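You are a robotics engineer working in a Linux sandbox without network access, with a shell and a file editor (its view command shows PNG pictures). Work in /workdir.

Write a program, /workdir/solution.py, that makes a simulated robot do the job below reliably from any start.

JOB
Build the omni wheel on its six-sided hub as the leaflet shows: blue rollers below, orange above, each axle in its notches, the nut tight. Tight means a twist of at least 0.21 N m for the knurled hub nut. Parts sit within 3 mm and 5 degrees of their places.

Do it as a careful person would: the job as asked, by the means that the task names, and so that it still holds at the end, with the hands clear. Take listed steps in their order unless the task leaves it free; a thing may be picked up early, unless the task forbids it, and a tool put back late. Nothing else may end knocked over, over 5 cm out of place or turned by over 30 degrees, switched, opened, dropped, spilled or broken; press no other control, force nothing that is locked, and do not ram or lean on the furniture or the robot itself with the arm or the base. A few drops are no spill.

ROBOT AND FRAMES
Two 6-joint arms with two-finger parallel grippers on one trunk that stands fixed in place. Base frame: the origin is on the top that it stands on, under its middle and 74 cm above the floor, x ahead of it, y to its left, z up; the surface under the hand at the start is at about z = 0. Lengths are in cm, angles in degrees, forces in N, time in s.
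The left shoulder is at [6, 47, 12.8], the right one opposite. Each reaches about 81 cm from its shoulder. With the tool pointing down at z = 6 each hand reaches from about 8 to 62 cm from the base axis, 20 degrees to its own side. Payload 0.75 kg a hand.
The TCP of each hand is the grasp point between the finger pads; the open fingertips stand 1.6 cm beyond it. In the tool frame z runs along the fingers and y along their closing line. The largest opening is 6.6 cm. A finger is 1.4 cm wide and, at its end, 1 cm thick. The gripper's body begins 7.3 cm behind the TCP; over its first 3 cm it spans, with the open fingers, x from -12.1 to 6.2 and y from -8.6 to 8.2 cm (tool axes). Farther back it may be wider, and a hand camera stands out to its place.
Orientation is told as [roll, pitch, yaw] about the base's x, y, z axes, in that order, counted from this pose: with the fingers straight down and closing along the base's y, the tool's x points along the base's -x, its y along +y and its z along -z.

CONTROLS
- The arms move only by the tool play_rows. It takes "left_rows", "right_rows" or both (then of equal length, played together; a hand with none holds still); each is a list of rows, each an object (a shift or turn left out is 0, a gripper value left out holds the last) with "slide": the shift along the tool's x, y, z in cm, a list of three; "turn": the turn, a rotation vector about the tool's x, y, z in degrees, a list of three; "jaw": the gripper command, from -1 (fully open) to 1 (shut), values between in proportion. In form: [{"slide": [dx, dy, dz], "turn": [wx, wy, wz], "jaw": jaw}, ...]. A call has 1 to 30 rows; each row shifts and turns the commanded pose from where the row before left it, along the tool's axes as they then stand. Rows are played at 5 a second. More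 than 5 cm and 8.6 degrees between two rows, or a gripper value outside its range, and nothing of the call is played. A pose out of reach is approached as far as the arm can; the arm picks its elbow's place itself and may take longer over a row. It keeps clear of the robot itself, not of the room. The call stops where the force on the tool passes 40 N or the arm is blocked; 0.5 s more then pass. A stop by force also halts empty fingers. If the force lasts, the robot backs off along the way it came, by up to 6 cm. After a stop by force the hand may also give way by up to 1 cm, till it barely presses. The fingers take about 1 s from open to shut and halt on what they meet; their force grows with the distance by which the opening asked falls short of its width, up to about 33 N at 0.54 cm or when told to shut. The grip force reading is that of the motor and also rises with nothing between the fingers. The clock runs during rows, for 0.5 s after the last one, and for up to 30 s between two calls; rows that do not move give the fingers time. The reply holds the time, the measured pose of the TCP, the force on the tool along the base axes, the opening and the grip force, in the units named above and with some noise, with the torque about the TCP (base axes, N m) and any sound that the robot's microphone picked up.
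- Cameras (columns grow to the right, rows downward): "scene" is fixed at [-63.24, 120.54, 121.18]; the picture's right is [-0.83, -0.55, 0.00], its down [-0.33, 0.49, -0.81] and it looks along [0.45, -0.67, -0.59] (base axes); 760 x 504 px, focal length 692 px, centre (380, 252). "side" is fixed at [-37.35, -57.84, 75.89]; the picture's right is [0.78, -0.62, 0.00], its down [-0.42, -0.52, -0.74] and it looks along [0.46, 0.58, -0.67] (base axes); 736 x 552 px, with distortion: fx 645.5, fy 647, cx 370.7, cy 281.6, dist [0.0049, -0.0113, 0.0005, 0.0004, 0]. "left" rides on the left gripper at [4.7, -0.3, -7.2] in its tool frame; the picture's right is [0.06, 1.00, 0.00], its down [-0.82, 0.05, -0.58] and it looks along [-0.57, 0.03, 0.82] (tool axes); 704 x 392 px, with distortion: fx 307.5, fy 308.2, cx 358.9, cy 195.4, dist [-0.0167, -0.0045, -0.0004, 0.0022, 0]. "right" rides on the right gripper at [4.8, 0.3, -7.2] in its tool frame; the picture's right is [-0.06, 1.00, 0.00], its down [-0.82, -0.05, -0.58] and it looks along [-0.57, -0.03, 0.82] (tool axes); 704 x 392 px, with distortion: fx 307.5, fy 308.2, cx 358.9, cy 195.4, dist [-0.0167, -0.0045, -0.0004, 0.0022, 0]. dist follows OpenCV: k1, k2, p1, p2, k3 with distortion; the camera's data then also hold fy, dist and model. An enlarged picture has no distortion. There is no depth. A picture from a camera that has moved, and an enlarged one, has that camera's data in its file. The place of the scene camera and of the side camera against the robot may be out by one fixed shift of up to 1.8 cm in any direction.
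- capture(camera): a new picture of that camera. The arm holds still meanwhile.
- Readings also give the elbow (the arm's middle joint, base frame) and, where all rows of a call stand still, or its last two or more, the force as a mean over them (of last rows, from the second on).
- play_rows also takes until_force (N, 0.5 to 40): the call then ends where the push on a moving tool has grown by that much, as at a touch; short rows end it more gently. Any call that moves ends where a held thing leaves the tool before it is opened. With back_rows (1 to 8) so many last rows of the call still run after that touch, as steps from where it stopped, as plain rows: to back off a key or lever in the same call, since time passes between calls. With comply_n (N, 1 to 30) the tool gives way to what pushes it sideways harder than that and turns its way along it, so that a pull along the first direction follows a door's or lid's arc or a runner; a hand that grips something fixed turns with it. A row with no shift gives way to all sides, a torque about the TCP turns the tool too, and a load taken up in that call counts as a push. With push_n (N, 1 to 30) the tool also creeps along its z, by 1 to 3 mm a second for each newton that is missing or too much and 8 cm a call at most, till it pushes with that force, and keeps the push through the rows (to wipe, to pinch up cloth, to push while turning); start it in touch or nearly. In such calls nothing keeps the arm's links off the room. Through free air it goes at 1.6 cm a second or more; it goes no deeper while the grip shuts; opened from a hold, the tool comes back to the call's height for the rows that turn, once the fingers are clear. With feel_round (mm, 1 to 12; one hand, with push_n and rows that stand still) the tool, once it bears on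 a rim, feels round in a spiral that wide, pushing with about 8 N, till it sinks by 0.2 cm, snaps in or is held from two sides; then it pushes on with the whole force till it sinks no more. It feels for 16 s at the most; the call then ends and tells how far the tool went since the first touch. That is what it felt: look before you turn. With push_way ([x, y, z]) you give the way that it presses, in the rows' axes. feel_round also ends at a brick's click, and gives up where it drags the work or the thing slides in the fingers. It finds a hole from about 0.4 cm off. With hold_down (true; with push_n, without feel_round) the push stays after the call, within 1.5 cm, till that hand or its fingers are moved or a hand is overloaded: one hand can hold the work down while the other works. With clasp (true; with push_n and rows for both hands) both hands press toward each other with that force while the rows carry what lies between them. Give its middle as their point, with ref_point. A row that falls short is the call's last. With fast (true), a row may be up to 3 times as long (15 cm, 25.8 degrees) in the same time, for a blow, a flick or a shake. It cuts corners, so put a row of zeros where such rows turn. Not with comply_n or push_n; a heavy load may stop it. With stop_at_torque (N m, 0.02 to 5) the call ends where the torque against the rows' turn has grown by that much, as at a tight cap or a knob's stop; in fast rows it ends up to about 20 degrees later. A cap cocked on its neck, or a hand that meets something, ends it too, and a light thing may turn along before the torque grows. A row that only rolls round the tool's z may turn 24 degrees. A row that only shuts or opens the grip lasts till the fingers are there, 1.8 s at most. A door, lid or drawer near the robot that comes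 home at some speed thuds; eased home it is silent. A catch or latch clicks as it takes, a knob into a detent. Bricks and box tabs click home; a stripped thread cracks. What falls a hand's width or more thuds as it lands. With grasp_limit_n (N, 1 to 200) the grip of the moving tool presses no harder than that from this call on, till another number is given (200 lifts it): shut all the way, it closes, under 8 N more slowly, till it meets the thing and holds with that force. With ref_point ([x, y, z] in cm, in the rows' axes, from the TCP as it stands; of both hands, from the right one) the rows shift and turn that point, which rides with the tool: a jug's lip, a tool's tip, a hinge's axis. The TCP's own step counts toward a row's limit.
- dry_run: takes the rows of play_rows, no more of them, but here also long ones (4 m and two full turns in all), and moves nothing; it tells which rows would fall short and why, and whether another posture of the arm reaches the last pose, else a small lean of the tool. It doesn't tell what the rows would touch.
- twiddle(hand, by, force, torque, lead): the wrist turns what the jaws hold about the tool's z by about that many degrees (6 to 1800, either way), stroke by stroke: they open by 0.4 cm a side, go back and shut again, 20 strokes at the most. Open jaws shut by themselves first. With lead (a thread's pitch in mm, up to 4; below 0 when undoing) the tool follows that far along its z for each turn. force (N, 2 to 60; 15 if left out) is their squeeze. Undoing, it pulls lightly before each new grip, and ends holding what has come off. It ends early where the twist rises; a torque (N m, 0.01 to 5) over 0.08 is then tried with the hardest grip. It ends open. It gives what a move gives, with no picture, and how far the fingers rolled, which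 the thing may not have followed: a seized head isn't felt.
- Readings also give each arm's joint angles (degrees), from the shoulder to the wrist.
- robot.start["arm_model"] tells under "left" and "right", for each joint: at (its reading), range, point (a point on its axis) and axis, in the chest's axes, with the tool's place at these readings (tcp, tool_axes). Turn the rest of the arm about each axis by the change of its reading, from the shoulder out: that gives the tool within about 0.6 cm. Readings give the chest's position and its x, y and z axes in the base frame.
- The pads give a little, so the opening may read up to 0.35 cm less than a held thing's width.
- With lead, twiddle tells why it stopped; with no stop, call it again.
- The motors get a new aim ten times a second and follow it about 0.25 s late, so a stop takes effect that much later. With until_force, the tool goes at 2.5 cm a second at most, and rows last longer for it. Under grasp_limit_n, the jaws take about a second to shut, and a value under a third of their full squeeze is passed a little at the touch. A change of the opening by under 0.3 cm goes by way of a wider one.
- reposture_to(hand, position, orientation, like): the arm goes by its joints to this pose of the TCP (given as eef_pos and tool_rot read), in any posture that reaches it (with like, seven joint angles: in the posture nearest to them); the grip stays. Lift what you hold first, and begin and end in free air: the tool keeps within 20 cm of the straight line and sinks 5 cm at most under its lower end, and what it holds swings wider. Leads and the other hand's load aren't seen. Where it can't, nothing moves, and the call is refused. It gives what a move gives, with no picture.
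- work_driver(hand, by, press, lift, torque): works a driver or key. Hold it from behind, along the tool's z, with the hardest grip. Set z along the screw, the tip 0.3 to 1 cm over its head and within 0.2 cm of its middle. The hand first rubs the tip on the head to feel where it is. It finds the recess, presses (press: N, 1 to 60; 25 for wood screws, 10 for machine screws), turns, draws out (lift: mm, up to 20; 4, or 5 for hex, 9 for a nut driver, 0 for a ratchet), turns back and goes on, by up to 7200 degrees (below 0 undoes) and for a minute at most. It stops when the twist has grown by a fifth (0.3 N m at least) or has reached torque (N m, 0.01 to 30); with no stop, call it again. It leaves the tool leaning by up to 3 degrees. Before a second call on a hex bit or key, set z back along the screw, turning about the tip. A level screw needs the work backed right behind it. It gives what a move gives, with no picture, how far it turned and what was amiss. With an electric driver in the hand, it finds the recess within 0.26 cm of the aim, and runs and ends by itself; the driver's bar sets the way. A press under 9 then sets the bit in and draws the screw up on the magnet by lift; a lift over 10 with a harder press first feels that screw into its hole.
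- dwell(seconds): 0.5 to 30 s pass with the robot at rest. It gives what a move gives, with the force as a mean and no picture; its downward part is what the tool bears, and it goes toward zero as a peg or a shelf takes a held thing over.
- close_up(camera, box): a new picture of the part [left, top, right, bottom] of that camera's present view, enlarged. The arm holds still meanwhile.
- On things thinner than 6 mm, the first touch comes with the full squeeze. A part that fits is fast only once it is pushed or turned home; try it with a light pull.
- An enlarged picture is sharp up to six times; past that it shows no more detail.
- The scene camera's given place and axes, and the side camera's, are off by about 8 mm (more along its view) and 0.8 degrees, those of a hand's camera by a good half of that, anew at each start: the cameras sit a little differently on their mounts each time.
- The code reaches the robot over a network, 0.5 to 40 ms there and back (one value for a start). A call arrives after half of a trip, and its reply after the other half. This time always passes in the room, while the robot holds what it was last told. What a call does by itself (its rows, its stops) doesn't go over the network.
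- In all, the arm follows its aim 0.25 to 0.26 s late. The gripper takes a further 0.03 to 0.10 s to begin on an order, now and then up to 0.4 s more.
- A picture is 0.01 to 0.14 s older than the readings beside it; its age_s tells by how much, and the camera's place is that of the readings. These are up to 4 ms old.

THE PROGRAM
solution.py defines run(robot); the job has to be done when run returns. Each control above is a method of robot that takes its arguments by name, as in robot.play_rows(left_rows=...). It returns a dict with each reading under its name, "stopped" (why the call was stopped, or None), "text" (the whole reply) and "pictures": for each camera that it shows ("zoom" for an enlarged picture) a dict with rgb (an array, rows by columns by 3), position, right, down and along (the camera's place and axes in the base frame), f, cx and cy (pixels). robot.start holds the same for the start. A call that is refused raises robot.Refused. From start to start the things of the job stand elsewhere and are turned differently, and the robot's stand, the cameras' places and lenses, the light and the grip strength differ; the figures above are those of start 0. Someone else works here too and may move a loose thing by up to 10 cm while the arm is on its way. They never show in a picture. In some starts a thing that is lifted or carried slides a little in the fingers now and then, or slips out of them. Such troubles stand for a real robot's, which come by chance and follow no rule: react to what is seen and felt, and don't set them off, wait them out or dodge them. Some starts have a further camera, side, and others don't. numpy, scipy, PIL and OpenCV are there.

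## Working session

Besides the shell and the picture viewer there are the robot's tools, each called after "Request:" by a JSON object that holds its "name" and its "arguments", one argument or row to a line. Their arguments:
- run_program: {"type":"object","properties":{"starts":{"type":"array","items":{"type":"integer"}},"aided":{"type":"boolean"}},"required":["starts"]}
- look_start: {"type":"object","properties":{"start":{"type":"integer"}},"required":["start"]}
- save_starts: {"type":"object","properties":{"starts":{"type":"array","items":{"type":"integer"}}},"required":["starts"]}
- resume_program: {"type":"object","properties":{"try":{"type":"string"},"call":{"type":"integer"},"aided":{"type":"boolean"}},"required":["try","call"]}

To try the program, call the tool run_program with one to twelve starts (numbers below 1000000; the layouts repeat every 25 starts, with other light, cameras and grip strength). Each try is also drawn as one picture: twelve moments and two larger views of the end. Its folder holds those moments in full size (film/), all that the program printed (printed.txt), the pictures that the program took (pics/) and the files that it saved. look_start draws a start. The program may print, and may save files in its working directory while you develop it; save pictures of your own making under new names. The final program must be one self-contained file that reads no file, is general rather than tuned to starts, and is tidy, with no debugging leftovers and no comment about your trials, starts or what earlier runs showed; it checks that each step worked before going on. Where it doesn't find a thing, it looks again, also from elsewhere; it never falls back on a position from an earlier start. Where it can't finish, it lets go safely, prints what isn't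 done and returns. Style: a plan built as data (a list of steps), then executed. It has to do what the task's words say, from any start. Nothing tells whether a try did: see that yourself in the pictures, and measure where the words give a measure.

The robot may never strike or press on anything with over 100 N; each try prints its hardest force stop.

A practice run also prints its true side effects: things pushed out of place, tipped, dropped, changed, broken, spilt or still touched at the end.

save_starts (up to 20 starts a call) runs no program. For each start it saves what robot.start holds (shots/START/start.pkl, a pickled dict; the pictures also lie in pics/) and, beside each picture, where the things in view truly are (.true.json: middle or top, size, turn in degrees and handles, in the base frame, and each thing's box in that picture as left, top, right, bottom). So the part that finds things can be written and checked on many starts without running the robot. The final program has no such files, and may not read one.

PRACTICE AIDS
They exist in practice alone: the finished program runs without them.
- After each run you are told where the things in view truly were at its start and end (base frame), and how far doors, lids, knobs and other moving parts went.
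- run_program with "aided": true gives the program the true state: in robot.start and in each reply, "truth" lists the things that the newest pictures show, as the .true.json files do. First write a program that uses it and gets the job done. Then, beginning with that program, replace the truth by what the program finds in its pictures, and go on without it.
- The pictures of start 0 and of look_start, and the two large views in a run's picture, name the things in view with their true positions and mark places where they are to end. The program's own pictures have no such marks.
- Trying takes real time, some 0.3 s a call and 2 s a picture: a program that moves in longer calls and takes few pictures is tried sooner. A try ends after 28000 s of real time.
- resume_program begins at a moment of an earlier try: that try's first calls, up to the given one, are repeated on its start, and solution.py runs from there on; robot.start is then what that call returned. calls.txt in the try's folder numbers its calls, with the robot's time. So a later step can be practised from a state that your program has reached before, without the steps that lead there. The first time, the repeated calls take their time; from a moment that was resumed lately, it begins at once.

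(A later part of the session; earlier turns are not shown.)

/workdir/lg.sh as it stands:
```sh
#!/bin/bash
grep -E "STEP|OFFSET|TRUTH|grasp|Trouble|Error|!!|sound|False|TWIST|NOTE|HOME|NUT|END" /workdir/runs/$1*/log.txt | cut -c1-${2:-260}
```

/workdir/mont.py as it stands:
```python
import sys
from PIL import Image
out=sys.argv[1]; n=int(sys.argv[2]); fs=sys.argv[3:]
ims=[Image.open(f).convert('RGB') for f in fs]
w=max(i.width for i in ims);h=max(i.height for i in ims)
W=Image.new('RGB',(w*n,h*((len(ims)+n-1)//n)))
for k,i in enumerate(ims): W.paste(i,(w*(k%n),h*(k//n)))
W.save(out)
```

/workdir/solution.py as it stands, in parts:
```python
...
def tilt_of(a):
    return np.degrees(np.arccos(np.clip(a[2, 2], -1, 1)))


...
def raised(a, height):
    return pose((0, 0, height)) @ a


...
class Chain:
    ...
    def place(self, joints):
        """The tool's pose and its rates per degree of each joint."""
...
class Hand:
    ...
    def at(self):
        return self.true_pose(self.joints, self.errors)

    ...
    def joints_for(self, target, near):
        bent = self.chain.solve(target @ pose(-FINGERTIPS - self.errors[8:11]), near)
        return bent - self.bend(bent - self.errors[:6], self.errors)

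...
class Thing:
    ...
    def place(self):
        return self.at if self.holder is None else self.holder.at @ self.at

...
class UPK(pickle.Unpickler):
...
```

```bash
cd /workdir; ./lg.sh 030 170 | grep -v "TRUTH\|OFFSET" | head -150
```

```text
[0 c0 t0] STEP ready the left hand left cpu 1
[6 c25 t24] STEP ready the right hand right cpu 3
[12 c48 t46] STEP stand the hub clear left cpu 6
[16 c60 t58] STEP put on the lower carrier left cpu 7
[19 c71 t74] grasp lower carrier w 3.61 in hand [-0.02  0.    0.6 ]
[21 c78 t83] TWIST [0.03 0.73] [0.83 0.82 0.46] 138
[21 c81 t88] STEP settle the lower carrier left cpu 10
[22 c84 t90] TWIST [0.06 0.49] [0.85 0.85 0.85] 167
[22 c84 t90] STEP lay in blue roller 1 left cpu 11
[24 c92 t98] grasp blue roller w 2.04 in hand [-0.11  0.   -0.34]
[33 c127 t137] HOME True 0.86 231 x -0.04 y [ 0.01 -0.03] z [-0.02 -0.01]
[33 c127 t137] TWIST [0.05 1.21] [0.86 0.86 0.51] 150
[33 c127 t137] STEP lay in blue roller 2 left cpu 15
[35 c135 t147] grasp blue roller w 2.03 in hand [ 0.05  0.   -0.39]
[39 c157 t169] HOME True 0.89 223 x 0.04 y [0.03 0.03] z [-0.   -0.01]
[39 c157 t169] TWIST [ 0.04 -1.25] [0.84 0.84 0.46] 157
[39 c157 t169] STEP lay in blue roller 3 left cpu 18
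[41 c167 t182] grasp blue roller w 2.07 in hand [ 0.07  0.   -0.35]
[45 c189 t204] HOME True 0.87 211 x 0.05 y [0.04 0.03] z [-0.01 -0.01]
[45 c189 t204] TWIST [0.02 0.25] [0.87 0.51 0.52] 159
[45 c189 t204] STEP lay in blue roller 4 left cpu 21
[47 c195 t212]    track blue roller False [0.06] 0.2s
[47 c195 t212] Trouble lay in blue roller 4 Trouble('the blue roller is no longer where it was') | grasp:1292 < pick:1309 < put_roller:1546
[47 c195 t212] STEP empty the hands  cpu 22
[47 c198 t217] STEP lay in blue roller 4 left cpu 22
[49 c206 t224] grasp blue roller w 2.04 in hand [-0.08  0.   -0.41]
[53 c229 t248] HOME True 0.89 227 x 0.07 y [0.03 0.05] z [-0.03 -0.04]
[53 c229 t248] TWIST [ 0.05 -2.04] [0.85 0.85 0.51] 159
[53 c229 t248] STEP lay in blue roller 5 left cpu 26
[56 c240 t261] grasp blue roller w 2.06 in hand [ 0.06  0.   -0.29]
[60 c256 t281] HOME True 0.86 241 x 0.08 y [-0.03 -0.02] z [-0.06 -0.07]
[60 c256 t281] TWIST [ 0.03 -1.55] [0.84 0.49 0.46] 159
[60 c256 t281] STEP lay in blue roller 6 left cpu 29
[64 c270 t296] grasp blue roller w 2.05 in hand [ 0.03  0.   -0.36]
[68 c288 t319] HOME True 0.87 234 x -0.02 y [-0.02 -0.03] z [-0.03 -0.02]
[68 c288 t319] TWIST [ 0.05 -1.86] [0.89 0.89 0.51] 167
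[68 c288 t319] STEP check the blue rollers left cpu 33
[69 c291 t324] HOME True 0.84 224 x -0.04 y [0.03 0.  ] z [-0.   -0.03]
[69 c291 t324] HOME True 0.87 225 x 0.05 y [0.04 0.04] z [-0.01 -0.02]
[69 c291 t324] HOME True 0.75 224 x 0.08 y [-0.03 -0.06] z [-0.04  0.  ]
[69 c291 t324] HOME True 0.84 232 x 0.09 y [0.04 0.05] z [-0.08 -0.05]
[69 c291 t324] HOME True 0.83 227 x 0.06 y [0.07 0.03] z [-0.06 -0.03]
[69 c291 t324] HOME True 0.77 211 x -0.04 y [0.1  0.05] z [0.12 0.06]
[69 c291 t324] TWIST [ 0.05 -2.03] [0.83 0.83 0.82] 167
[69 c291 t324] STEP put on the middle carrier right cpu 34
[72 c304 t344] grasp middle carrier w 3.67 in hand [0.02 0.   1.38]
[74 c311 t353] TWIST [ 0.05 -0.45] [0.8  0.8  0.49] 124
[74 c314 t358] STEP settle the middle carrier right cpu 37
[75 c317 t360] TWIST [ 0.09 -0.43] [0.82 0.82 0.83] 129
[75 c317 t360] STEP lay in orange roller 1 right cpu 38
[77 c325 t369] grasp orange roller w 2.04 in hand [-0.06  0.   -0.4 ]
[81 c339 t384] HOME True 0.83 233 x 0.07 y [0.04 0.05] z [-0.03 -0.06]
[81 c339 t384] TWIST [0.09 0.11] [0.82 0.81 0.81] 129
[81 c339 t384] STEP lay in orange roller 2 right cpu 41
[83 c347 t394] grasp orange roller w 2.05 in hand [-0.02  0.   -0.37]
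[87 c363 t413] HOME True 0.71 218 x 0.02 y [-0.09  0.01] z [ 0.15 -0.21]
[87 c363 t413] TWIST [ 0.12 -0.12] [0.79 0.79 0.79] 129
[87 c363 t413] STEP lay in orange roller 3 right cpu 44
[89 c371 t422] grasp orange roller w 2.01 in hand [-0.06  0.   -0.28]
[93 c389 t443] HOME True 0.86 233 x -0.06 y [0.04 0.03] z [-0.05 -0.01]
[93 c389 t443] TWIST [ 0.13 -0.64] [0.83 0.84 0.82] 130
[93 c389 t443] STEP lay in orange roller 4 right cpu 47
[95 c397 t452] grasp orange roller w 2.04 in hand [ 0.    0.   -0.44]
[99 c411 t469] HOME True 0.83 232 x 0.05 y [0.04 0.05] z [-0.06 -0.07]
[99 c411 t469] TWIST [ 0.07 -1.35] [0.84 0.84 0.47] 129
[99 c411 t469] STEP lay in orange roller 5 right cpu 50
[103 c425 t483] grasp orange roller w 2.05 in hand [-0.02  0.   -0.37]
[107 c439 t500] HOME True 0.81 236 x 0.03 y [-0.03 -0.03] z [-0.09 -0.08]
[107 c439 t500] TWIST [ 0.07 -1.07] [0.83 0.83 0.82] 129
[107 c439 t500] STEP lay in orange roller 6 right cpu 53
[109 c447 t510] grasp orange roller w 2.06 in hand [ 0.09  0.   -0.35]
[113 c467 t535] HOME True 0.84 227 x 0.00 y [0.04 0.05] z [-0.03 -0.04]
[113 c467 t535] TWIST [ 0.11 -1.  ] [0.86 0.86 0.86] 128
[113 c467 t535] STEP check the orange rollers right cpu 56
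[114 c470 t539] HOME True 0.74 219 x 0.07 y [0.06 0.04] z [-0.05 -0.06]
[114 c470 t539] HOME True 0.65 218 x 0.03 y [-0.03  0.17] z [-0.08  0.  ]
[114 c470 t539] HOME True 0.76 221 x -0.05 y [0.02 0.06] z [-0.08 -0.05]
[114 c470 t539] HOME True 0.71 216 x 0.03 y [-0.02 -0.  ] z [ 0.13 -0.21]
[114 c470 t539] HOME True 0.74 229 x 0.02 y [-0.02 -0.02] z [-0.09 -0.11]
[114 c470 t539] HOME True 0.80 227 x 0.06 y [0.05 0.05] z [-0.1  -0.09]
[114 c470 t539] TWIST [ 0.04 -1.05] [0.82 0.81 0.51] 130
[114 c470 t539] STEP put on the star cover right cpu 57
[117 c481 t555] grasp star cover w 3.54 in hand [-0.03  0.    0.26]
[119 c490 t567] TWIST [ 0.12 -0.53] [0.77 0.75 0.5 ] 101
[119 c493 t572] STEP settle the star cover right cpu 60
[120 c496 t573] TWIST [ 0.09 -0.94] [0.71 0.69 0.45] 108
[120 c496 t573] STEP start the nut left cpu 60
[123 c510 t590] grasp hub nut w 3.08 in hand [-0.15  0.    0.41]
[126 c525 t608] STEP run the nut down left cpu 63
[128 c531 t616] NUT left 0.737 wheel yaw -18.2 [0.86 1.   1.   1.   1.  ]
[129 c541 t635] NUT left 0.648 wheel yaw -18.4 [0.86 0.53 1.   1.   0.52]
[130 c551 t654] NUT left 0.572 wheel yaw -18.6 [0.85 0.53 0.54 0.99 0.99]
[131 c561 t674] NUT left 0.485 wheel yaw -18.6 [0.86 0.99 0.55 0.99 0.99]
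[132 c571 t694] NUT left 0.400 wheel yaw -19.6 [0.85 0.54 1.   1.   1.  ]
[133 c583 t716] NUT left 0.317 wheel yaw -19.6 [0.85 1.   1.   1.   1.  ]
[134 c593 t735] NUT left 0.241 wheel yaw -19.7 [0.86 1.   1.   0.99 1.  ]
[135 c607 t761] NUT left 0.145 wheel yaw -19.8 [0.86 1.   0.55 0.53 1.  ]
[136 c619 t783] NUT left 0.070 wheel yaw -20.0 [0.87 0.99 1.   0.53 0.99]
[137 c628 t798] NUT left 0.032 wheel yaw -21.4 [0.86 0.56 1.   1.   1.  ]
[137 c628 t798] STEP tighten the nut left cpu 70
[139 c633 t806] NUT left 0.036 wheel yaw -21.5 [0.87 1.   1.   1.   1.  ]
[140 c642 t831] NUT left 0.027 wheel yaw -28.3 [0.84 0.99 0.99 0.99 0.99]
[140 c648 t842] !! play_rows stopped in row 7 (left hand): the torque grew by the amount asked; the commanded pose is now the measured one
[141 c650 t844] NUT left 0.018 wheel yaw -33.3 [0.84 1.   1.   1.   0.53]
[141 c651 t845] STEP park the left hand left cpu 73
[141 c653 t849] STEP park the right hand right cpu 73
[141 c653 t849] END cpu 73
```

View /workdir/runs/030_start3/film.png

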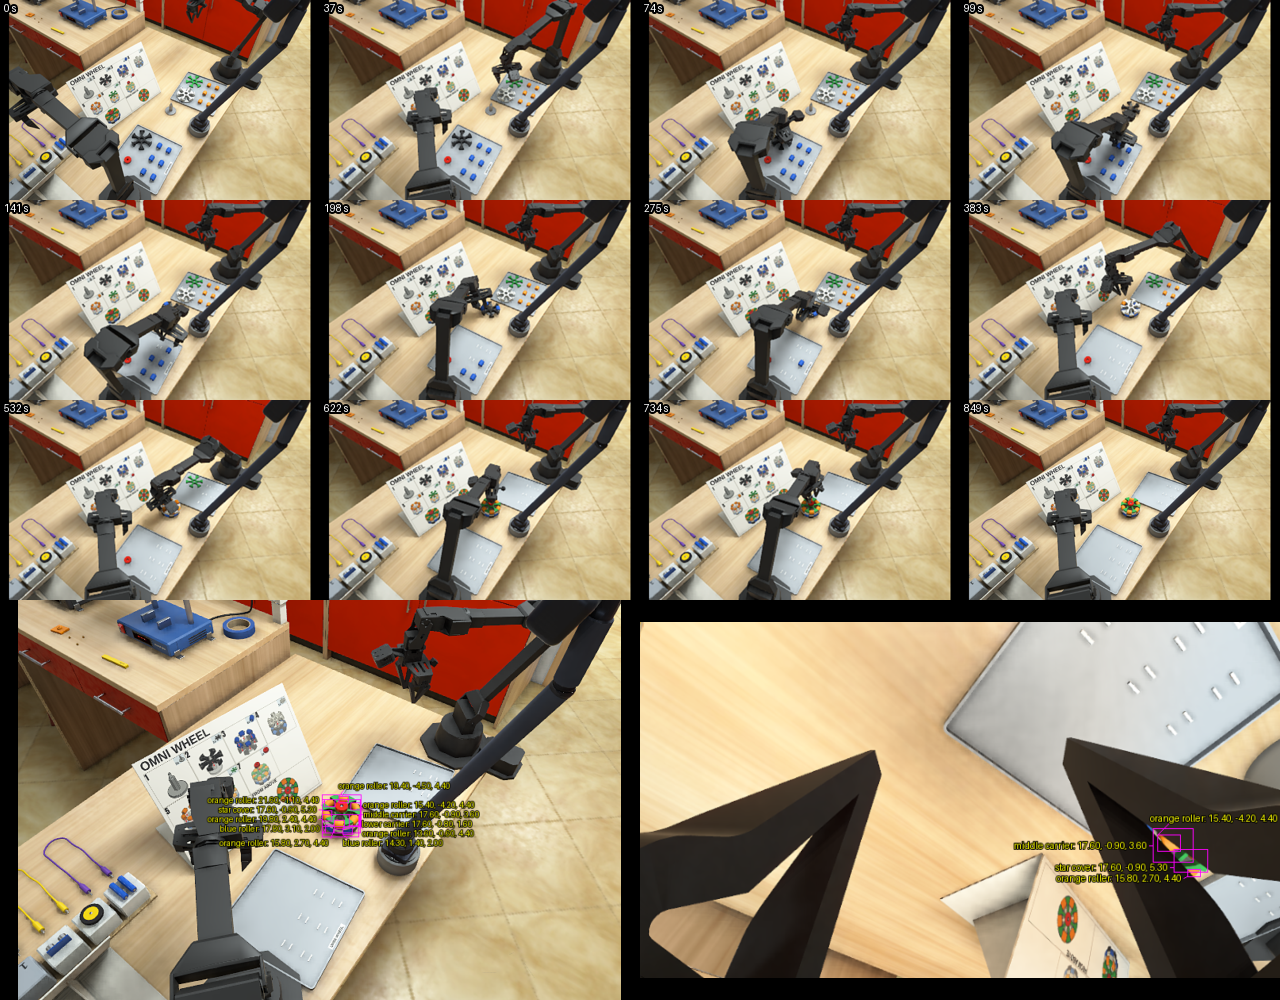

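Request:
{"name": "run_program", "arguments": {
  "starts": [0,1,4,5,6,13,16,24],
  "aided": true
}}

```text
start 0: the program ran to its end; ended at 377 s after 317 calls; force stops 0; side effects: none; picture: runs/031_start0/film.png
truly, at the start (base frame, cm): six-sided hub middle [18.5, -5.9, 3.5], turned -114.0 degrees; lower carrier middle [14.5, 13.9, 1.2], turned -93.0 degrees; middle carrier middle [15.0, -21.1, 1.6], turned -93.0 degrees; star cover middle [14.5, -33.7, 0.8], turned -93.0 degrees; blue roller middle [1.6, 27.5, 1.5], turned -93.0 degrees; blue roller middle [1.2, 20.5, 1.5], turned -93.0 degrees; blue roller middle [0.8, 13.5, 1.5], turned -93.0 degrees; blue roller middle [6.4, 27.2, 1.5], turned -93.0 degrees; blue roller middle [6.0, 20.2, 1.5], turned -93.0 degrees; blue roller middle [5.6, 13.2, 1.5], turned -93.0 degrees; orange roller middle [1.5, -19.8, 1.5], turned -93.0 degrees; orange roller middle [1.2, -26.8, 1.5], turned -93.0 degrees; orange roller middle [0.8, -33.8, 1.5], turned -93.0 degrees; orange roller middle [6.3, -20.0, 1.5], turned -93.0 degrees; orange roller middle [6.0, -27.0, 1.5], turned -93.0 degrees; orange roller middle [5.6, -34.0, 1.5], turned -93.0 degrees
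truly, at the end (base frame, cm): six-sided hub middle [15.1, -5.9, 3.5], turned -116.0 degrees; lower carrier middle [15.1, -5.9, 1.6], turned -56.0 degrees; middle carrier middle [15.0, -21.1, 1.6], turned -93.0 degrees; star cover middle [14.5, -33.7, 0.8], turned -93.0 degrees; blue roller middle [12.8, -2.7, 2.0], turned -146.0 degrees; blue roller middle [1.1, 20.5, 1.5], turned -93.0 degrees; blue roller middle [19.0, -5.6, 2.0], turned -85.0 degrees; blue roller middle [16.8, -2.4, 2.0], turned -25.0 degrees; blue roller middle [5.7, 14.2, 1.5], turned -97.0 degrees; blue roller middle [11.1, -6.3, 2.0], turned -86.0 degrees; orange roller middle [1.5, -19.8, 1.5], turned -93.0 degrees; orange roller middle [1.2, -26.8, 1.5], turned -93.0 degrees; orange roller middle [0.8, -33.8, 1.5], turned -93.0 degrees; orange roller middle [6.3, -20.0, 1.5], turned -93.0 degrees; orange roller middle [6.0, -27.0, 1.5], turned -93.0 degrees; orange roller middle [5.6, -34.0, 1.5], turned -93.0 degrees
lay in blue roller 5: the blue roller cannot be brought to its place
lay in blue roller 5: the blue roller cannot be brought to its place
lay in blue roller 5: the blue roller cannot be brought to its place
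lay in blue roller 5: no way leads there
lay in blue roller 5: the blue roller cannot be brought to its place
lay in blue roller 5: the blue roller cannot be brought to its place
lay in blue roller 5: the blue roller cannot be brought to its place
lay in blue roller 5: no way leads there
Not done: lay in blue roller 5; lay in blue roller 6; check the blue rollers; put on the middle carrier; settle the middle carrier; lay in orange roller 1; lay in orange roller 2; lay in orange roller 3; lay in orange roller 4; lay in orange roller 5; lay in orange roller 6; check the orange rollers; put on the star cover; settle the star cover; start the nut; run the nut down; tighten the nut.

start 1: the program ran to its end; ended at 922 s after 719 calls; force stops 0; side effects: none; picture: runs/031_start1/film.png
truly, at the start (base frame, cm): six-sided hub middle [20.1, -2.5, 3.5], turned -85.0 degrees; lower carrier middle [17.1, 16.2, 1.2], turned -98.0 degrees; middle carrier middle [16.7, -17.7, 1.6], turned -84.0 degrees; star cover middle [18.0, -30.2, 0.8], turned -84.0 degrees; blue roller middle [5.3, 30.7, 1.5], turned -98.0 degrees; blue roller middle [4.4, 23.7, 1.5], turned -98.0 degrees; blue roller middle [3.5, 16.8, 1.5], turned -98.0 degrees; blue roller middle [10.1, 30.0, 1.5], turned -98.0 degrees; blue roller middle [9.2, 23.1, 1.5], turned -98.0 degrees; blue roller middle [8.2, 16.1, 1.5], turned -98.0 degrees; orange roller middle [3.1, -18.4, 1.5], turned -84.0 degrees; orange roller middle [3.9, -25.4, 1.5], turned -84.0 degrees; orange roller middle [4.6, -32.4, 1.5], turned -84.0 degrees; orange roller middle [7.9, -17.9, 1.5], turned -84.0 degrees; orange roller middle [8.6, -24.9, 1.5], turned -84.0 degrees; orange roller middle [9.4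, -31.9, 1.5], turned -84.0 degrees
truly, at the end (base frame, cm): six-sided hub middle [16.9, -1.0, 3.5], turned -107.0 degrees; lower carrier middle [16.9, -1.0, 1.6], turned -168.0 degrees; middle carrier middle [16.9, -1.0, 3.6], turned -109.0 degrees; star cover middle [16.9, -1.0, 5.3], turned -109.0 degrees; blue roller middle [18.1, 2.9, 2.0], turned 161.0 degrees; blue roller middle [15.6, -4.7, 2.0], turned 162.0 degrees; blue roller middle [13.0, -1.7, 2.0], turned -78.0 degrees; blue roller middle [14.2, 2.0, 2.0], turned -138.0 degrees; blue roller middle [20.8, -0.2, 2.0], turned -79.0 degrees; blue roller middle [19.5, -3.9, 2.0], turned -138.0 degrees; orange roller middle [16.1, 2.9, 4.4], turned -169.0 degrees; orange roller middle [19.9, 1.6, 4.4], turned -49.0 degrees; orange roller middle [20.6, -2.3, 4.4], turned -109.0 degrees; orange roller middle [17.6, -4.9, 4.4], turned -169.0 degrees; orange roller middle [13.8, -3.6, 4.4], turned -49.0 degrees; orange roller middle [13.1, 0.3, 4.4], turned -109.0 degrees
The wheel is built and its nut is tight.

start 4: the program ran to its end; ended at 362 s after 222 calls; force stops 0; side effects: none; picture: runs/031_start4/film.png
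truly, at the start (base frame, cm): six-sided hub middle [12.7, 2.8, 3.5], turned -85.0 degrees; lower carrier middle [16.1, 21.7, 1.2], turned -87.0 degrees; middle carrier middle [17.3, -14.5, 1.6], turned -78.0 degrees; star cover middle [20.0, -26.8, 0.8], turned -78.0 degrees; blue roller middle [1.9, 33.8, 1.5], turned -87.0 degrees; blue roller middle [2.2, 26.8, 1.5], turned -87.0 degrees; blue roller middle [2.6, 19.8, 1.5], turned -87.0 degrees; blue roller middle [6.7, 34.0, 1.5], turned -87.0 degrees; blue roller middle [7.0, 27.0, 1.5], turned -87.0 degrees; blue roller middle [7.4, 20.0, 1.5], turned -87.0 degrees; orange roller middle [3.9, -16.7, 1.5], turned -78.0 degrees; orange roller middle [5.4, -23.5, 1.5], turned -78.0 degrees; orange roller middle [6.9, -30.3, 1.5], turned -78.0 degrees; orange roller middle [8.6, -15.6, 1.5], turned -78.0 degrees; orange roller middle [10.1, -22.5, 1.5], turned -78.0 degrees; orange roller middle [11.5, -29.3, 1.5], turned -78.0 degrees
truly, at the end (base frame, cm): six-sided hub middle [12.7, 2.8, 3.5], turned -85.0 degrees; lower carrier middle [16.1, 21.7, 1.2], turned -87.0 degrees; middle carrier middle [17.3, -14.5, 1.6], turned -78.0 degrees; star cover middle [20.0, -26.8, 0.8], turned -78.0 degrees; blue roller middle [1.9, 33.8, 1.5], turned -87.0 degrees; blue roller middle [2.2, 26.8, 1.5], turned -87.0 degrees; blue roller middle [2.6, 19.8, 1.5], turned -87.0 degrees; blue roller middle [6.7, 34.0, 1.5], turned -87.0 degrees; blue roller middle [7.0, 27.0, 1.5], turned -87.0 degrees; blue roller middle [7.4, 20.0, 1.5], turned -87.0 degrees; orange roller middle [3.9, -16.7, 1.5], turned -78.0 degrees; orange roller middle [5.4, -23.5, 1.5], turned -78.0 degrees; orange roller middle [6.9, -30.3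, 1.5], turned -78.0 degrees; orange roller middle [8.6, -15.6, 1.5], turned -78.0 degrees; orange roller middle [10.1, -22.5, 1.5], turned -78.0 degrees; orange roller middle [11.5, -29.3, 1.5], turned -78.0 degrees
ready the right hand: no way leads there
ready the right hand: no way leads there
ready the right hand: no way leads there
ready the right hand: no way leads there
ready the right hand: no way leads there
ready the right hand: no way leads there
ready the right hand: no way leads there
ready the right hand: no way leads there
Not done: ready the right hand; stand the hub clear; put on the lower carrier; settle the lower carrier; lay in blue roller 1; lay in blue roller 2; lay in blue roller 3; lay in blue roller 4; lay in blue roller 5; lay in blue roller 6; check the blue rollers; put on the middle carrier; settle the middle carrier; lay in orange roller 1; lay in orange roller 2; lay in orange roller 3; lay in orange roller 4; lay in orange roller 5; lay in orange roller 6; check the orange rollers; put on the star cover; settle the star cover; start the nut; run the nut down; tighten the nut.

start 5: the program ran to its end; ended at 299 s after 265 calls; force stops 0; side effects: none; picture: runs/031_start5/film.png
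truly, at the start (base frame, cm): six-sided hub middle [12.9, 0.9, 3.5], turned -100.0 degrees; lower carrier middle [19.4, 20.4, 1.2], turned -87.0 degrees; middle carrier middle [18.0, -17.8, 1.6], turned -96.0 degrees; star cover middle [16.6, -30.4, 0.8], turned -96.0 degrees; blue roller middle [5.2, 32.5, 1.5], turned -87.0 degrees; blue roller middle [5.6, 25.5, 1.5], turned -87.0 degrees; blue roller middle [5.9, 18.5, 1.5], turned -87.0 degrees; blue roller middle [10.0, 32.8, 1.5], turned -87.0 degrees; blue roller middle [10.4, 25.8, 1.5], turned -87.0 degrees; blue roller middle [10.7, 18.8, 1.5], turned -87.0 degrees; orange roller middle [4.5, -15.7, 1.5], turned -96.0 degrees; orange roller middle [3.8, -22.7, 1.5], turned -96.0 degrees; orange roller middle [3.0, -29.6, 1.5], turned -96.0 degrees; orange roller middle [9.3, -16.2, 1.5], turned -96.0 degrees; orange roller middle [8.6, -23.2, 1.5], turned -96.0 degrees; orange roller middle [7.8, -30.1, 1.5], turned -96.0 degrees
truly, at the end (base frame, cm): six-sided hub middle [18.3, 1.1, 3.5], turned -101.0 degrees; lower carrier middle [18.3, 1.1, 1.6], turned -38.0 degrees; middle carrier middle [18.0, -17.8, 1.6], turned -96.0 degrees; star cover middle [16.6, -30.4, 0.8], turned -96.0 degrees; blue roller middle [21.5, -1.3, 2.0], turned -128.0 degrees; blue roller middle [17.8, -2.8, 2.0], turned -7.0 degrees; blue roller middle [18.8, 5.1, 2.0], turned -9.0 degrees; blue roller middle [15.1, 3.6, 2.0], turned -128.0 degrees; blue roller middle [22.0, 2.6, 2.0], turned -68.0 degrees; blue roller middle [14.6, -0.3, 2.0], turned -68.0 degrees; orange roller middle [4.5, -15.7, 1.5], turned -96.0 degrees; orange roller middle [3.8, -22.7, 1.5], turned -96.0 degrees; orange roller middle [3.0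, -29.6, 1.5], turned -96.0 degrees; orange roller middle [9.3, -16.2, 1.5], turned -96.0 degrees; orange roller middle [8.6, -23.2, 1.5], turned -96.0 degrees; orange roller middle [7.8, -30.1, 1.5], turned -96.0 degrees
lay in blue roller 3: the blue roller is no longer where it was
check the blue rollers: no way leads there
empty the hands: a pose is out of reach
empty the hands: a pose is out of reach
empty the hands: a pose is out of reach
park the left hand: no way leads there
Not done: check the blue rollers; put on the middle carrier; settle the middle carrier; lay in orange roller 1; lay in orange roller 2; lay in orange roller 3; lay in orange roller 4; lay in orange roller 5; lay in orange roller 6; check the orange rollers; put on the star cover; settle the star cover; start the nut; run the nut down; tighten the nut.

start 6: the program ran to its end; ended at 984 s after 766 calls; force stops 0; side effects: none; picture: runs/031_start6/film.png
truly, at the start (base frame, cm): six-sided hub middle [13.7, 2.4, 3.5], turned -90.0 degrees; lower carrier middle [17.6, 15.9, 1.2], turned -99.0 degrees; middle carrier middle [16.8, -14.1, 1.6], turned -91.0 degrees; star cover middle [16.6, -26.7, 0.8], turned -91.0 degrees; blue roller middle [6.2, 30.7, 1.5], turned -99.0 degrees; blue roller middle [5.1, 23.8, 1.5], turned -99.0 degrees; blue roller middle [3.9, 16.9, 1.5], turned -99.0 degrees; blue roller middle [10.9, 29.9, 1.5], turned -99.0 degrees; blue roller middle [9.8, 23.0, 1.5], turned -99.0 degrees; blue roller middle [8.7, 16.1, 1.5], turned -99.0 degrees; orange roller middle [3.3, -13.1, 1.5], turned -91.0 degrees; orange roller middle [3.1, -20.1, 1.5], turned -91.0 degrees; orange roller middle [3.0, -27.1, 1.5], turned -91.0 degrees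; orange roller middle [8.1, -13.2, 1.5], turned -91.0 degrees; orange roller middle [7.9, -20.2, 1.5], turned -91.0 degrees; orange roller middle [7.8, -27.2, 1.5], turned -91.0 degrees
truly, at the end (base frame, cm): six-sided hub middle [18.0, 1.8, 3.5], turned -99.0 degrees; lower carrier middle [17.9, 1.8, 1.6], turned -100.0 degrees; middle carrier middle [18.0, 1.8, 3.6], turned -99.0 degrees; star cover middle [18.0, 1.8, 5.3], turned -99.0 degrees; blue roller middle [21.7, 3.2, 2.0], turned -69.0 degrees; blue roller middle [17.3, -2.1, 2.0], turned -10.0 degrees; blue roller middle [18.6, 5.8, 2.0], turned -10.0 degrees; blue roller middle [21.0, -0.7, 2.0], turned -130.0 degrees; blue roller middle [14.2, 0.4, 2.0], turned -70.0 degrees; blue roller middle [14.9, 4.4, 2.0], turned -130.0 degrees; orange roller middle [20.5, 4.8, 4.4], turned -39.0 degrees; orange roller middle [21.9, 1.1, 4.4], turned -99.0 degrees; orange roller middle [19.3, -1.9, 4.4], turned 21.0 degrees; orange roller middle [14.0, 2.5, 4.4], turned -99.0 degrees; orange roller middle [16.5, 5.5, 4.4], turned -159.0 degrees; orange roller middle [15.4, -1.2, 4.4], turned -39.0 degrees
lay in orange roller 5: the orange roller cannot be brought to its place
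lay in orange roller 5: the orange roller cannot be brought to its place
lay in orange roller 5: the orange roller cannot be brought to its place
settle the star cover: the star cover does not stay square to the post
The wheel is built and its nut is tight.

start 13: the program ran to its end; ended at 264 s after 237 calls; force stops 0; side effects: none; picture: runs/031_start13/film.png
truly, at the start (base frame, cm): six-sided hub middle [17.7, -1.1, 3.5], turned -99.0 degrees; lower carrier middle [17.4, 16.7, 1.2], turned -100.0 degrees; middle carrier middle [14.8, -20.1, 1.6], turned -90.0 degrees; star cover middle [14.9, -32.7, 0.8], turned -90.0 degrees; blue roller middle [6.2, 31.7, 1.5], turned -100.0 degrees; blue roller middle [5.0, 24.8, 1.5], turned -100.0 degrees; blue roller middle [3.8, 17.9, 1.5], turned -100.0 degrees; blue roller middle [10.9, 30.8, 1.5], turned -100.0 degrees; blue roller middle [9.7, 23.9, 1.5], turned -100.0 degrees; blue roller middle [8.5, 17.0, 1.5], turned -100.0 degrees; orange roller middle [1.2, -19.5, 1.5], turned -90.0 degrees; orange roller middle [1.2, -26.5, 1.5], turned -90.0 degrees; orange roller middle [1.3, -33.5, 1.5], turned -90.0 degrees; orange roller middle [6.0, -19.4, 1.5], turned -90.0 degrees; orange roller middle [6.0, -26.4, 1.5], turned -90.0 degrees; orange roller middle [6.1, -33.4, 1.5], turned -90.0 degrees
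truly, at the end (base frame, cm): six-sided hub middle [17.7, -1.2, 3.5], turned -100.0 degrees; lower carrier middle [17.7, -1.2, 1.6], turned -100.0 degrees; middle carrier middle [14.8, -20.1, 1.6], turned -90.0 degrees; star cover middle [14.9, -32.7, 0.8], turned -90.0 degrees; blue roller middle [21.4, 0.2, 2.0], turned -70.0 degrees; blue roller middle [17.0, -5.1, 2.0], turned -10.0 degrees; blue roller middle [14.0, -2.5, 2.0], turned -70.0 degrees; blue roller middle [20.7, -3.7, 2.0], turned -130.0 degrees; blue roller middle [18.4, 2.8, 2.0], turned -10.0 degrees; blue roller middle [14.6, 1.4, 2.0], turned -130.0 degrees; orange roller middle [1.2, -19.5, 1.5], turned -90.0 degrees; orange roller middle [1.2, -26.5, 1.5], turned -90.0 degrees; orange roller middle [1.3, -33.5, 1.5], turned -90.0 degrees; orange roller middle [6.0, -19.4, 1.5], turned -90.0 degrees; orange roller middle [6.0, -26.4, 1.5], turned -90.0 degrees; orange roller middle [6.1, -33.4, 1.5], turned -90.0 degrees
check the blue rollers: no way leads there
empty the hands: a pose is out of reach
empty the hands: a pose is out of reach
empty the hands: a pose is out of reach
park the left hand: no way leads there
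Not done: check the blue rollers; put on the middle carrier; settle the middle carrier; lay in orange roller 1; lay in orange roller 2; lay in orange roller 3; lay in orange roller 4; lay in orange roller 5; lay in orange roller 6; check the orange rollers; put on the star cover; settle the star cover; start the nut; run the nut down; tighten the nut.

start 16: the program ran to its end; ended at 857 s after 708 calls; force stops 0; side effects: none; picture: runs/031_start16/film.png
truly, at the start (base frame, cm): six-sided hub middle [20.8, 1.8, 3.5], turned -63.0 degrees; lower carrier middle [15.1, 20.7, 1.2], turned -87.0 degrees; middle carrier middle [18.1, -15.2, 1.6], turned -87.0 degrees; star cover middle [18.7, -27.8, 0.8], turned -87.0 degrees; blue roller middle [1.0, 32.9, 1.5], turned -87.0 degrees; blue roller middle [1.3, 25.9, 1.5], turned -87.0 degrees; blue roller middle [1.6, 18.9, 1.5], turned -87.0 degrees; blue roller middle [5.8, 33.1, 1.5], turned -87.0 degrees; blue roller middle [6.1, 26.1, 1.5], turned -87.0 degrees; blue roller middle [6.4, 19.1, 1.5], turned -87.0 degrees; orange roller middle [4.5, -15.1, 1.5], turned -87.0 degrees; orange roller middle [4.8, -22.1, 1.5], turned -87.0 degrees; orange roller middle [5.1, -29.1, 1.5], turned -87.0 degrees; orange roller middle [9.3, -14.9, 1.5], turned -87.0 degrees; orange roller middle [9.6, -21.9, 1.5], turned -87.0 degrees; orange roller middle [9.9, -28.9, 1.5], turned -87.0 degrees
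truly, at the end (base frame, cm): six-sided hub middle [16.1, 1.1, 3.5], turned -72.0 degrees; lower carrier middle [16.1, 1.1, 1.6], turned -73.0 degrees; middle carrier middle [16.1, 1.0, 3.6], turned -73.0 degrees; star cover middle [16.1, 1.0, 5.3], turned -74.0 degrees; blue roller middle [17.3, -2.7, 2.0], turned -163.0 degrees; blue roller middle [18.8, 4.0, 2.0], turned -43.0 degrees; blue roller middle [14.9, 4.9, 2.0], turned -163.0 degrees; blue roller middle [13.4, -1.8, 2.0], turned -43.0 degrees; blue roller middle [12.2, 2.0, 2.0], turned -102.0 degrees; blue roller middle [20.0, 0.2, 2.0], turned -103.0 degrees; orange roller middle [15.2, -2.8, 4.4], turned -13.0 degrees; orange roller middle [17.1, 4.9, 4.4], turned -13.0 degrees; orange roller middle [13.3, 3.8, 4.4], turned -133.0 degrees; orange roller middle [20.0, 2.1, 4.4], turned -73.0 degrees; orange roller middle [12.3, -0.1, 4.4], turned -73.0 degrees; orange roller middle [19.0, -1.7, 4.4], turned -134.0 degrees
lay in orange roller 6: the orange roller is no longer where it was
The wheel is built and its nut is tight.

start 24: the program ran to its end; ended at 481 s after 418 calls; force stops 0; side effects: none; picture: runs/031_start24/film.png
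truly, at the start (base frame, cm): six-sided hub middle [19.6, 2.1, 3.5], turned -100.0 degrees; lower carrier middle [15.7, 18.0, 1.2], turned -103.0 degrees; middle carrier middle [19.8, -13.3, 1.6], turned -94.0 degrees; star cover middle [18.9, -25.9, 0.8], turned -94.0 degrees; blue roller middle [5.3, 33.5, 1.5], turned -103.0 degrees; blue roller middle [3.8, 26.7, 1.5], turned -103.0 degrees; blue roller middle [2.2, 19.9, 1.5], turned -103.0 degrees; blue roller middle [10.0, 32.5, 1.5], turned -103.0 degrees; blue roller middle [8.5, 25.6, 1.5], turned -103.0 degrees; blue roller middle [6.9, 18.8, 1.5], turned -103.0 degrees; orange roller middle [6.3, -11.7, 1.5], turned -94.0 degrees; orange roller middle [5.8, -18.7, 1.5], turned -94.0 degrees; orange roller middle [5.3, -25.7, 1.5], turned -94.0 degrees; orange roller middle [11.0, -12.1, 1.5], turned -94.0 degrees; orange roller middle [10.6, -19.0, 1.5], turned -94.0 degrees; orange roller middle [10.1, -26.0, 1.5], turned -94.0 degrees
truly, at the end (base frame, cm): six-sided hub middle [19.6, 2.0, 3.5], turned -101.0 degrees; lower carrier middle [19.6, 2.0, 1.6], turned -101.0 degrees; middle carrier middle [19.6, 1.9, 3.6], turned -101.0 degrees; star cover middle [18.9, -25.9, 0.8], turned -94.0 degrees; blue roller middle [15.8, 0.6, 2.0], turned -71.0 degrees; blue roller middle [23.3, 3.3, 2.0], turned -71.0 degrees; blue roller middle [18.9, -1.9, 2.0], turned -11.0 degrees; blue roller middle [20.4, 5.9, 2.0], turned -11.0 degrees; blue roller middle [22.6, -0.7, 2.0], turned -131.0 degrees; blue roller middle [16.5, 4.5, 2.0], turned -131.0 degrees; orange roller middle [15.7, 2.7, 4.4], turned -101.0 degrees; orange roller middle [5.8, -18.7, 1.5], turned -94.0 degrees; orange roller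 middle [22.2, 5.0, 4.4], turned -41.0 degrees; orange roller middle [23.5, 1.2, 4.4], turned -101.0 degrees; orange roller middle [17.0, -1.1, 4.4], turned -41.0 degrees; orange roller middle [20.8, -1.8, 4.4], turned -161.0 degrees
lay in orange roller 5: a pose is out of reach
lay in orange roller 6: the orange roller is nowhere to be seen
empty the hands: a pose is out of reach
empty the hands: a pose is out of reach
empty the hands: a pose is out of reach
park the right hand: no way leads there
Not done: lay in orange roller 6; check the orange rollers; put on the star cover; settle the star cover; start the nut; run the nut down; tighten the nut.
```

```bash
cd /workdir; for s in 5 13 24; do echo == $s; grep -n -m1 -B9 -A3 "no way leads\|out of reach" runs/031_start$s/log.txt | cut -c1-220; done; echo == 4; grep -m1 -B12 -A3 "Trouble" runs/031_start4/log.txt | cut -c1-220; head -c 600 runs/031_start5/calls.txt
```

```text
== 5
386-[66 c258 t289] OFFSET [ 0.   -0.03  0.3  -0.   -0.45 -0.12]
387-[66 c260 t292]  move l [16.9 -3.4  7.6] yaw -8 miss [-0.08  0.06 -0.  ]
388-[67 c262 t293]    recognise wheel  [0.83] 0.1s
389-[67 c262 t293]    fit 0.83 n536 inn [ 0.04 -0.04  0.03  0.   -0.08  0.15] sd [0.15 0.13 0.11 1.18]
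390-[67 c262 t293]    track wheel True [0.83] 0.4s
391-[67 c262 t293] HOME True 0.85 233 x 0.00 y [0.01 0.04] z [-0.03 -0.03]
392-[67 c262 t293] TWIST [0.02 2.77] [0.83 0.84 0.46] 154
393-[67 c262 t293] TRUTH hub [18.3  1.1  3.5] -101.0 0 [('low', 'r0.0', 1.6, -38.0, 0), ('blu', 'r4.0', 2.0, -128.0, 18), ('blu', 'r3.9', 2.0, -7.0, 16), ('blu', 'r4.0', 2.0, -9.0, 12), ('blu', 'r4.1', 2.0, -128.0, 94), 
394-[67 c262 t293] STEP check the blue rollers left cpu 28
395:[67 c262 t293] Trouble check the blue rollers Trouble('no way leads there') | travel:1131 < not_home:1535 < count_rollers:1579 < check_rollers:1587
396-[67 c262 t293] TRUTH hub [18.3  1.1  3.5] -101.0 0 [('low', 'r0.0', 1.6, -38.0, 0), ('blu', 'r4.0', 2.0, -128.0, 18), ('blu', 'r3.9', 2.0, -7.0, 16), ('blu', 'r4.0', 2.0, -9.0, 12), ('blu', 'r4.1', 2.0, -128.0, 94), 
397-[67 c262 t293] STEP empty the hands  cpu 30
398-[67 c263 t297] Trouble empty the hands Trouble('a pose is out of reach') | solve:538 < joints_for:613 < route:629 < move:672 < let_go:1330 < empty_hands:1353
== 13
349-[63 c230 t254] OFFSET [-0.02 -0.03  0.4  -0.   -0.69 -0.24]
350-[63 c232 t257]  move l [18.3 -4.9  8.2] yaw -10 miss [ 0.01  0.03 -0.02]
351-[64 c234 t258]    recognise wheel  [0.86] 0.1s
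352-[64 c234 t258]    fit 0.87 n575 inn [-0.04  0.02  0.04  0.24  0.04 -0.  ] sd [0.16 0.13 0.1  1.21]
353-[64 c234 t258]    track wheel True [0.86] 0.5s
354-[64 c234 t258] HOME True 0.86 230 x 0.03 y [0.05 0.03] z [-0.03 -0.03]
355-[64 c234 t258] TWIST [0.03 0.33] [0.89 0.9  0.56] 162
356-[64 c234 t258] TRUTH hub [17.7 -1.2  3.5] -100.0 0 [('low', 'r0.0', 1.6, -100.0, 0), ('blu', 'r4.0', 2.0, -70.0, 3), ('blu', 'r4.0', 2.0, -10.0, 1), ('blu', 'r3.9', 2.0, -70.0, 16), ('blu', 'r3.9', 2.0, -130.0, 7), (
357-[64 c234 t258] STEP check the blue rollers left cpu 26
358:[64 c234 t258] Trouble check the blue rollers Trouble('no way leads there') | travel:1131 < not_home:1535 < count_rollers:1579 < check_rollers:1587
359-[64 c234 t258] TRUTH hub [17.7 -1.2  3.5] -100.0 0 [('low', 'r0.0', 1.6, -100.0, 0), ('blu', 'r4.0', 2.0, -70.0, 3), ('blu', 'r4.0', 2.0, -10.0, 1), ('blu', 'r3.9', 2.0, -70.0, 16), ('blu', 'r3.9', 2.0, -130.0, 7), (
360-[64 c234 t258] STEP empty the hands  cpu 28
361-[64 c235 t262] Trouble empty the hands Trouble('a pose is out of reach') | solve:538 < joints_for:613 < route:629 < move:672 < let_go:1330 < empty_hands:1353
== 24
629-[99 c408 t469] see_both in hand [-0.05 -0.01 -0.4 ] w 2.02 wheel [19.72  1.82  0.01] 19.3
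630-[99 c408 t469] OFFSET [-0.04  0.08  0.92 -0.    0.68  0.06]
631-[99 c409 t470] OFFSET [-0.03  0.09  0.85 -0.    0.68  0.06]
632-[100 c411 t471]    fit 0.83 n179 inn [ 0.    0.    0.01 -0.42 -0.03  0.09] sd [0.06 0.06 0.06 2.63]
633-[100 c411 t471]    track orange roller True [0.83] 0.1s
634-[100 c411 t471]    fit 0.87 n384 inn [-0.    0.02 -0.   -0.05  0.02 -0.08] sd [0.06 0.06 0.05 0.61]
635-[100 c411 t471]    track wheel True [0.87] 0.2s
636-[100 c411 t471] see_both in hand [-0.05 -0.01 -0.39] w 2.02 wheel [19.71  1.83  0.01] 19.4
637-[100 c411 t471] OFFSET [-0.03  0.12  0.55  0.    0.34 -0.13]
638:[100 c412 t473] Trouble lay in orange roller 5 Trouble('a pose is out of reach') | solve:538 < joints_for:613 < route:629 < move:672 < let_go:1330 < put_roller:1555
639-[100 c412 t473] TRUTH hub [19.6  2.1  3.5] -100.0 0 [('low', 'r0.0', 1.6, -100.0, 0), ('mid', 'r0.1', 3.6, -100.0, 0), ('blu', 'r4.0', 2.0, -70.0, 15), ('blu', 'r3.9', 2.0, -70.0, 12), ('blu', 'r4.1', 2.0, -10.0, 2),
640-[100 c412 t473] STEP empty the hands  cpu 47
641-[100 c414 t476]  move r [22.6  4.9 10.4] yaw 139 miss [ 0.06  0.04 -0.79]
== 4
[6 c25 t23] TRUTH hub [12.7  2.8  3.5] -85.0 0 []
[6 c25 t23] STEP ready the right hand right cpu 3
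[6 c26 t24]  move r [ 24.  -34.   25.4] yaw -0 miss [-0.01  0.03  0.04]
[6 c28 t26]  move r [ 20. -34.  20.] yaw 50 miss [0.01 0.02 0.1 ]
[6 c30 t29]  move r [ 16. -28.  20.] yaw 90 miss [-0.02 -0.14 -0.22]
[7 c33 t34]  move r [  6. -25.  20.] yaw 90 miss [-0.01 -0.07 -0.06]
[8 c36 t40]  move r [17. -8. 20.] yaw 90 miss [-0.12 -0.06 -0.07]
[9 c39 t44]  move r [ 11. -16.  22.] yaw 90 miss [ 0.05  0.11 -0.19]
[10 c42 t49]  move r [ 23. -26.  24.] yaw 100 miss [0.02 0.07 0.07]
[11 c45 t54]  move r [  0. -24.  22.] yaw 100 miss [ 0.23 -0.37 -0.44]
[12 c48 t59]  move r [ 17. -34.  22.] yaw 170 miss [ 0.04 -0.03  0.23]
[13 c51 t65]  move r [ 18. -14.  24.] yaw 170 miss [ 0.07 -0.    0.02]
[14 c52 t65] Trouble ready the right hand Trouble('no way leads there') | travel:1131 < get_ready:1424
[14 c52 t65] TRUTH hub [12.7  2.8  3.5] -85.0 0 []
[14 c52 t65] STEP empty the hands  cpu 26
[14 c52 t65] TRUTH hub [12.7  2.8  3.5] -85.0 0 []
1 0.8 s reposture_to
2 1.5 s reposture_to
3 3.6 s play_rows
4 3.7 s dry_run
5 5.8 s play_rows
6 5.8 s dry_run
7 8.1 s play_rows
8 8.1 s close_up
9 9.1 s dry_run
10 10.0 s play_rows
11 10.0 s close_up
12 10.7 s dry_run
13 12.6 s play_rows
14 12.6 s close_up
15 12.9 s dry_run
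16 15.0 s play_rows
17 15.0 s close_up
18 15.1 s dry_run
19 18.7 s play_rows
20 18.7 s close_up
21 18.8 s dry_run
22 20.9 s play_rows
23 20.9 s close_up
24 21.0 s dry_run
25 23.4 s play_rows
26 24.5 s play_rows
27 24.5 s dry_run
28 26.6 s play_rows
29 26.7 s dry_run
30 29.0 s play_rows
31 29.0 s close_up
32 29.1 s dry_run
3
```

```bash
cd /workdir; cat > dev/ld.py <<'E'
import sys,os,glob
sys.path.insert(0,'/workdir');os.chdir('/tmp')
from solution import *
import solution as S
def load(f):
    return UPK(open(glob.glob('/workdir/runs/'+f)[0],'rb')).load()
E
cat > dev/t20.py <<'E'
from ld import *
for f,k in (('031_start13/state0234.pkl',0),('031_start5/state0262.pkl',0)):
    b,st,c=load(f);h=b.hands[k]
    print(h.joints,h.errors[:8],h.at[:3,3],tilt_of(h.at));print(h.chain.ranges.T)
    j=h.joints
    for dz in np.arange(-3,6,1.):
        try:
            j=h.joints_for(raised(h.at,dz),h.joints);print(dz,j,np.linalg.svd(h.chain.place(j)[1])[1][-1]*100)
        except Trouble: print(dz,'x')
print(h.chain.points,h.chain.axes,h.chain.rest)
E
cd dev; python t20.py
```

```text
[ 78.21  55.7   25.44  -0.17 111.92  66.8 ] [ 0.03  0.68 -0.36 -4.   -1.31  0.8   0.51  0.44] [18.31 -5.    7.98] 167.3699328901121
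[[-175. -104.    2. -175. -105. -175.]
 [ 175.   70.  178.  175.  126.  175.]]
-3.0 [ 78.21  54.15  34.22  -0.01 104.72  67.34] 8.13026982490139
-2.0 [ 78.21  54.36  31.89  -0.05 106.83  67.19] 7.329481823210279
-1.0 [ 78.21  54.83  29.06  -0.1  109.18  67.01] 6.349072390335725
0.0 [ 78.21  55.7   25.44  -0.17 111.92  66.8 ] 5.082317172800331
1.0 [ 78.21  57.44  20.09  -0.28 115.52  66.51] 3.187050993420267
2.0 x
3.0 x
4.0 x
5.0 x
[ 79.99  55.69  28.35  -5.79 111.16  68.37] [ 0.05  0.35 -0.52 -0.12  2.34  1.8   0.54  0.06] [16.86 -3.48  7.49] 161.8763548236645
[[-175. -104.    2. -175. -105. -175.]
 [ 175.   70.  178.  175.  126.  175.]]
-3.0 [ 79.99  54.84  35.74  -5.54 104.65  69.07] 8.65593503963908
-2.0 [ 79.99  54.9   33.71  -5.6  106.61  68.86] 7.963635379693826
-1.0 [ 79.99  55.15  31.31  -5.68 108.75  68.63] 7.13377196475484
0.0 [ 79.99  55.69  28.35  -5.79 111.16  68.37] 6.106150676385249
1.0 [ 79.99  56.68  24.48  -5.92 114.01  68.04] 4.747374660145208
2.0 [ 79.99  58.85  18.26  -6.16 118.05  67.54] 2.531991972425563
3.0 x
4.0 x
5.0 x
[[ 5.99 47.01  7.98]
 [ 5.99 47.01 12.78]
 [10.03 46.99 43.1 ]
 [29.98 46.9  44.56]
 [39.95 46.86 45.29]
 [39.73 46.88 34.82]] [[ 0.    0.   -1.  ]
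 [ 0.    1.    0.  ]
 [ 0.    1.    0.  ]
 [-1.    0.   -0.07]
 [ 0.    1.    0.  ]
 [ 0.02 -0.    1.  ]] [ 0.26 -3.63 89.44 -0.11 95.39  0.27]
```

```bash
cd /workdir; python mont.py v/m.png 2 runs/031_start4/p007.jpg runs/031_start4/p009.jpg runs/031_start4/p001.jpg runs/031_start4/p013.jpg; grep -h -m1 -A0 "fit " runs/031_start*/log.txt; grep -A5 "STEP ready the right" runs/031_start*/log.txt | grep -m12 " fit " | cut -c1-150
```

```text
[1 c8 t8]    fit 0.99 n173 inn [-0.2   0.34  0.66  0.36 -0.11 -0.25] sd [0.42 0.53 0.52 0.51]
--
[1 c8 t9]    fit 1.00 n166 inn [-0.44  0.1   0.27  0.39 -0.24 -0.36] sd [0.42 0.53 0.52 0.51]
--
[1 c8 t8]    fit 0.99 n176 inn [-0.12  0.03  1.04  0.15 -0.11  0.16] sd [0.42 0.53 0.52 0.51]
--
[1 c8 t8]    fit 0.98 n160 inn [ 0.6   0.01 -0.14  0.41 -0.02  0.25] sd [0.42 0.53 0.52 0.51]
--
[1 c8 t8]    fit 0.99 n173 inn [-0.14 -0.49  0.53  0.5  -0.4   0.01] sd [0.42 0.53 0.52 0.51]
--
[1 c8 t8]    fit 1.00 n176 inn [-0.21 -0.37  1.02  0.31 -0.36  0.33] sd [0.42 0.53 0.52 0.51]
--
[1 c8 t8]    fit 0.99 n176 inn [ 0.18 -0.07  1.6   0.21 -0.18 -0.23] sd [0.42 0.53 0.52 0.51]
--
[1 c8 t8]    fit 0.99 n169 inn [ 0.02 -0.11  0.31  0.59  0.23 -0.23] sd [0.42 0.53 0.52 0.51]
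runs/031_start0/log.txt-[7 c31 t30]    fit 1.00 n164 inn [ 0.03  0.02  0.02  0.68 -0.18 -0.44] sd [0.42 0.53 0.52 0.51]
runs/031_start1/log.txt-[7 c31 t30]    fit 0.99 n174 inn [ 0.42  0.01  1.27  0.06  0.2  -0.1 ] sd [0.42 0.53 0.52 0.51]
runs/031_start13/log.txt-[7 c31 t29]    fit 1.00 n173 inn [ 0.2  -0.01  0.72  0.29  0.75 -0.14] sd [0.42 0.53 0.52 0.51]
runs/031_start16/log.txt-[7 c31 t29]    fit 1.00 n171 inn [-0.38 -0.17  0.77  0.49  0.39 -0.23] sd [0.42 0.53 0.52 0.51]
runs/031_start24/log.txt-[7 c31 t31]    fit 0.99 n173 inn [-0.21  0.02  0.74  0.06 -0.06  0.19] sd [0.42 0.53 0.52 0.51]
runs/031_start5/log.txt-[7 c31 t29]    fit 1.00 n156 inn [-0.13  0.26 -0.46  0.44  0.33  0.29] sd [0.42 0.53 0.52 0.51]
runs/031_start6/log.txt-[7 c31 t30]    fit 1.00 n162 inn [-0.58  0.19 -0.05  0.46  0.43 -0.46] sd [0.42 0.53 0.52 0.51]
```

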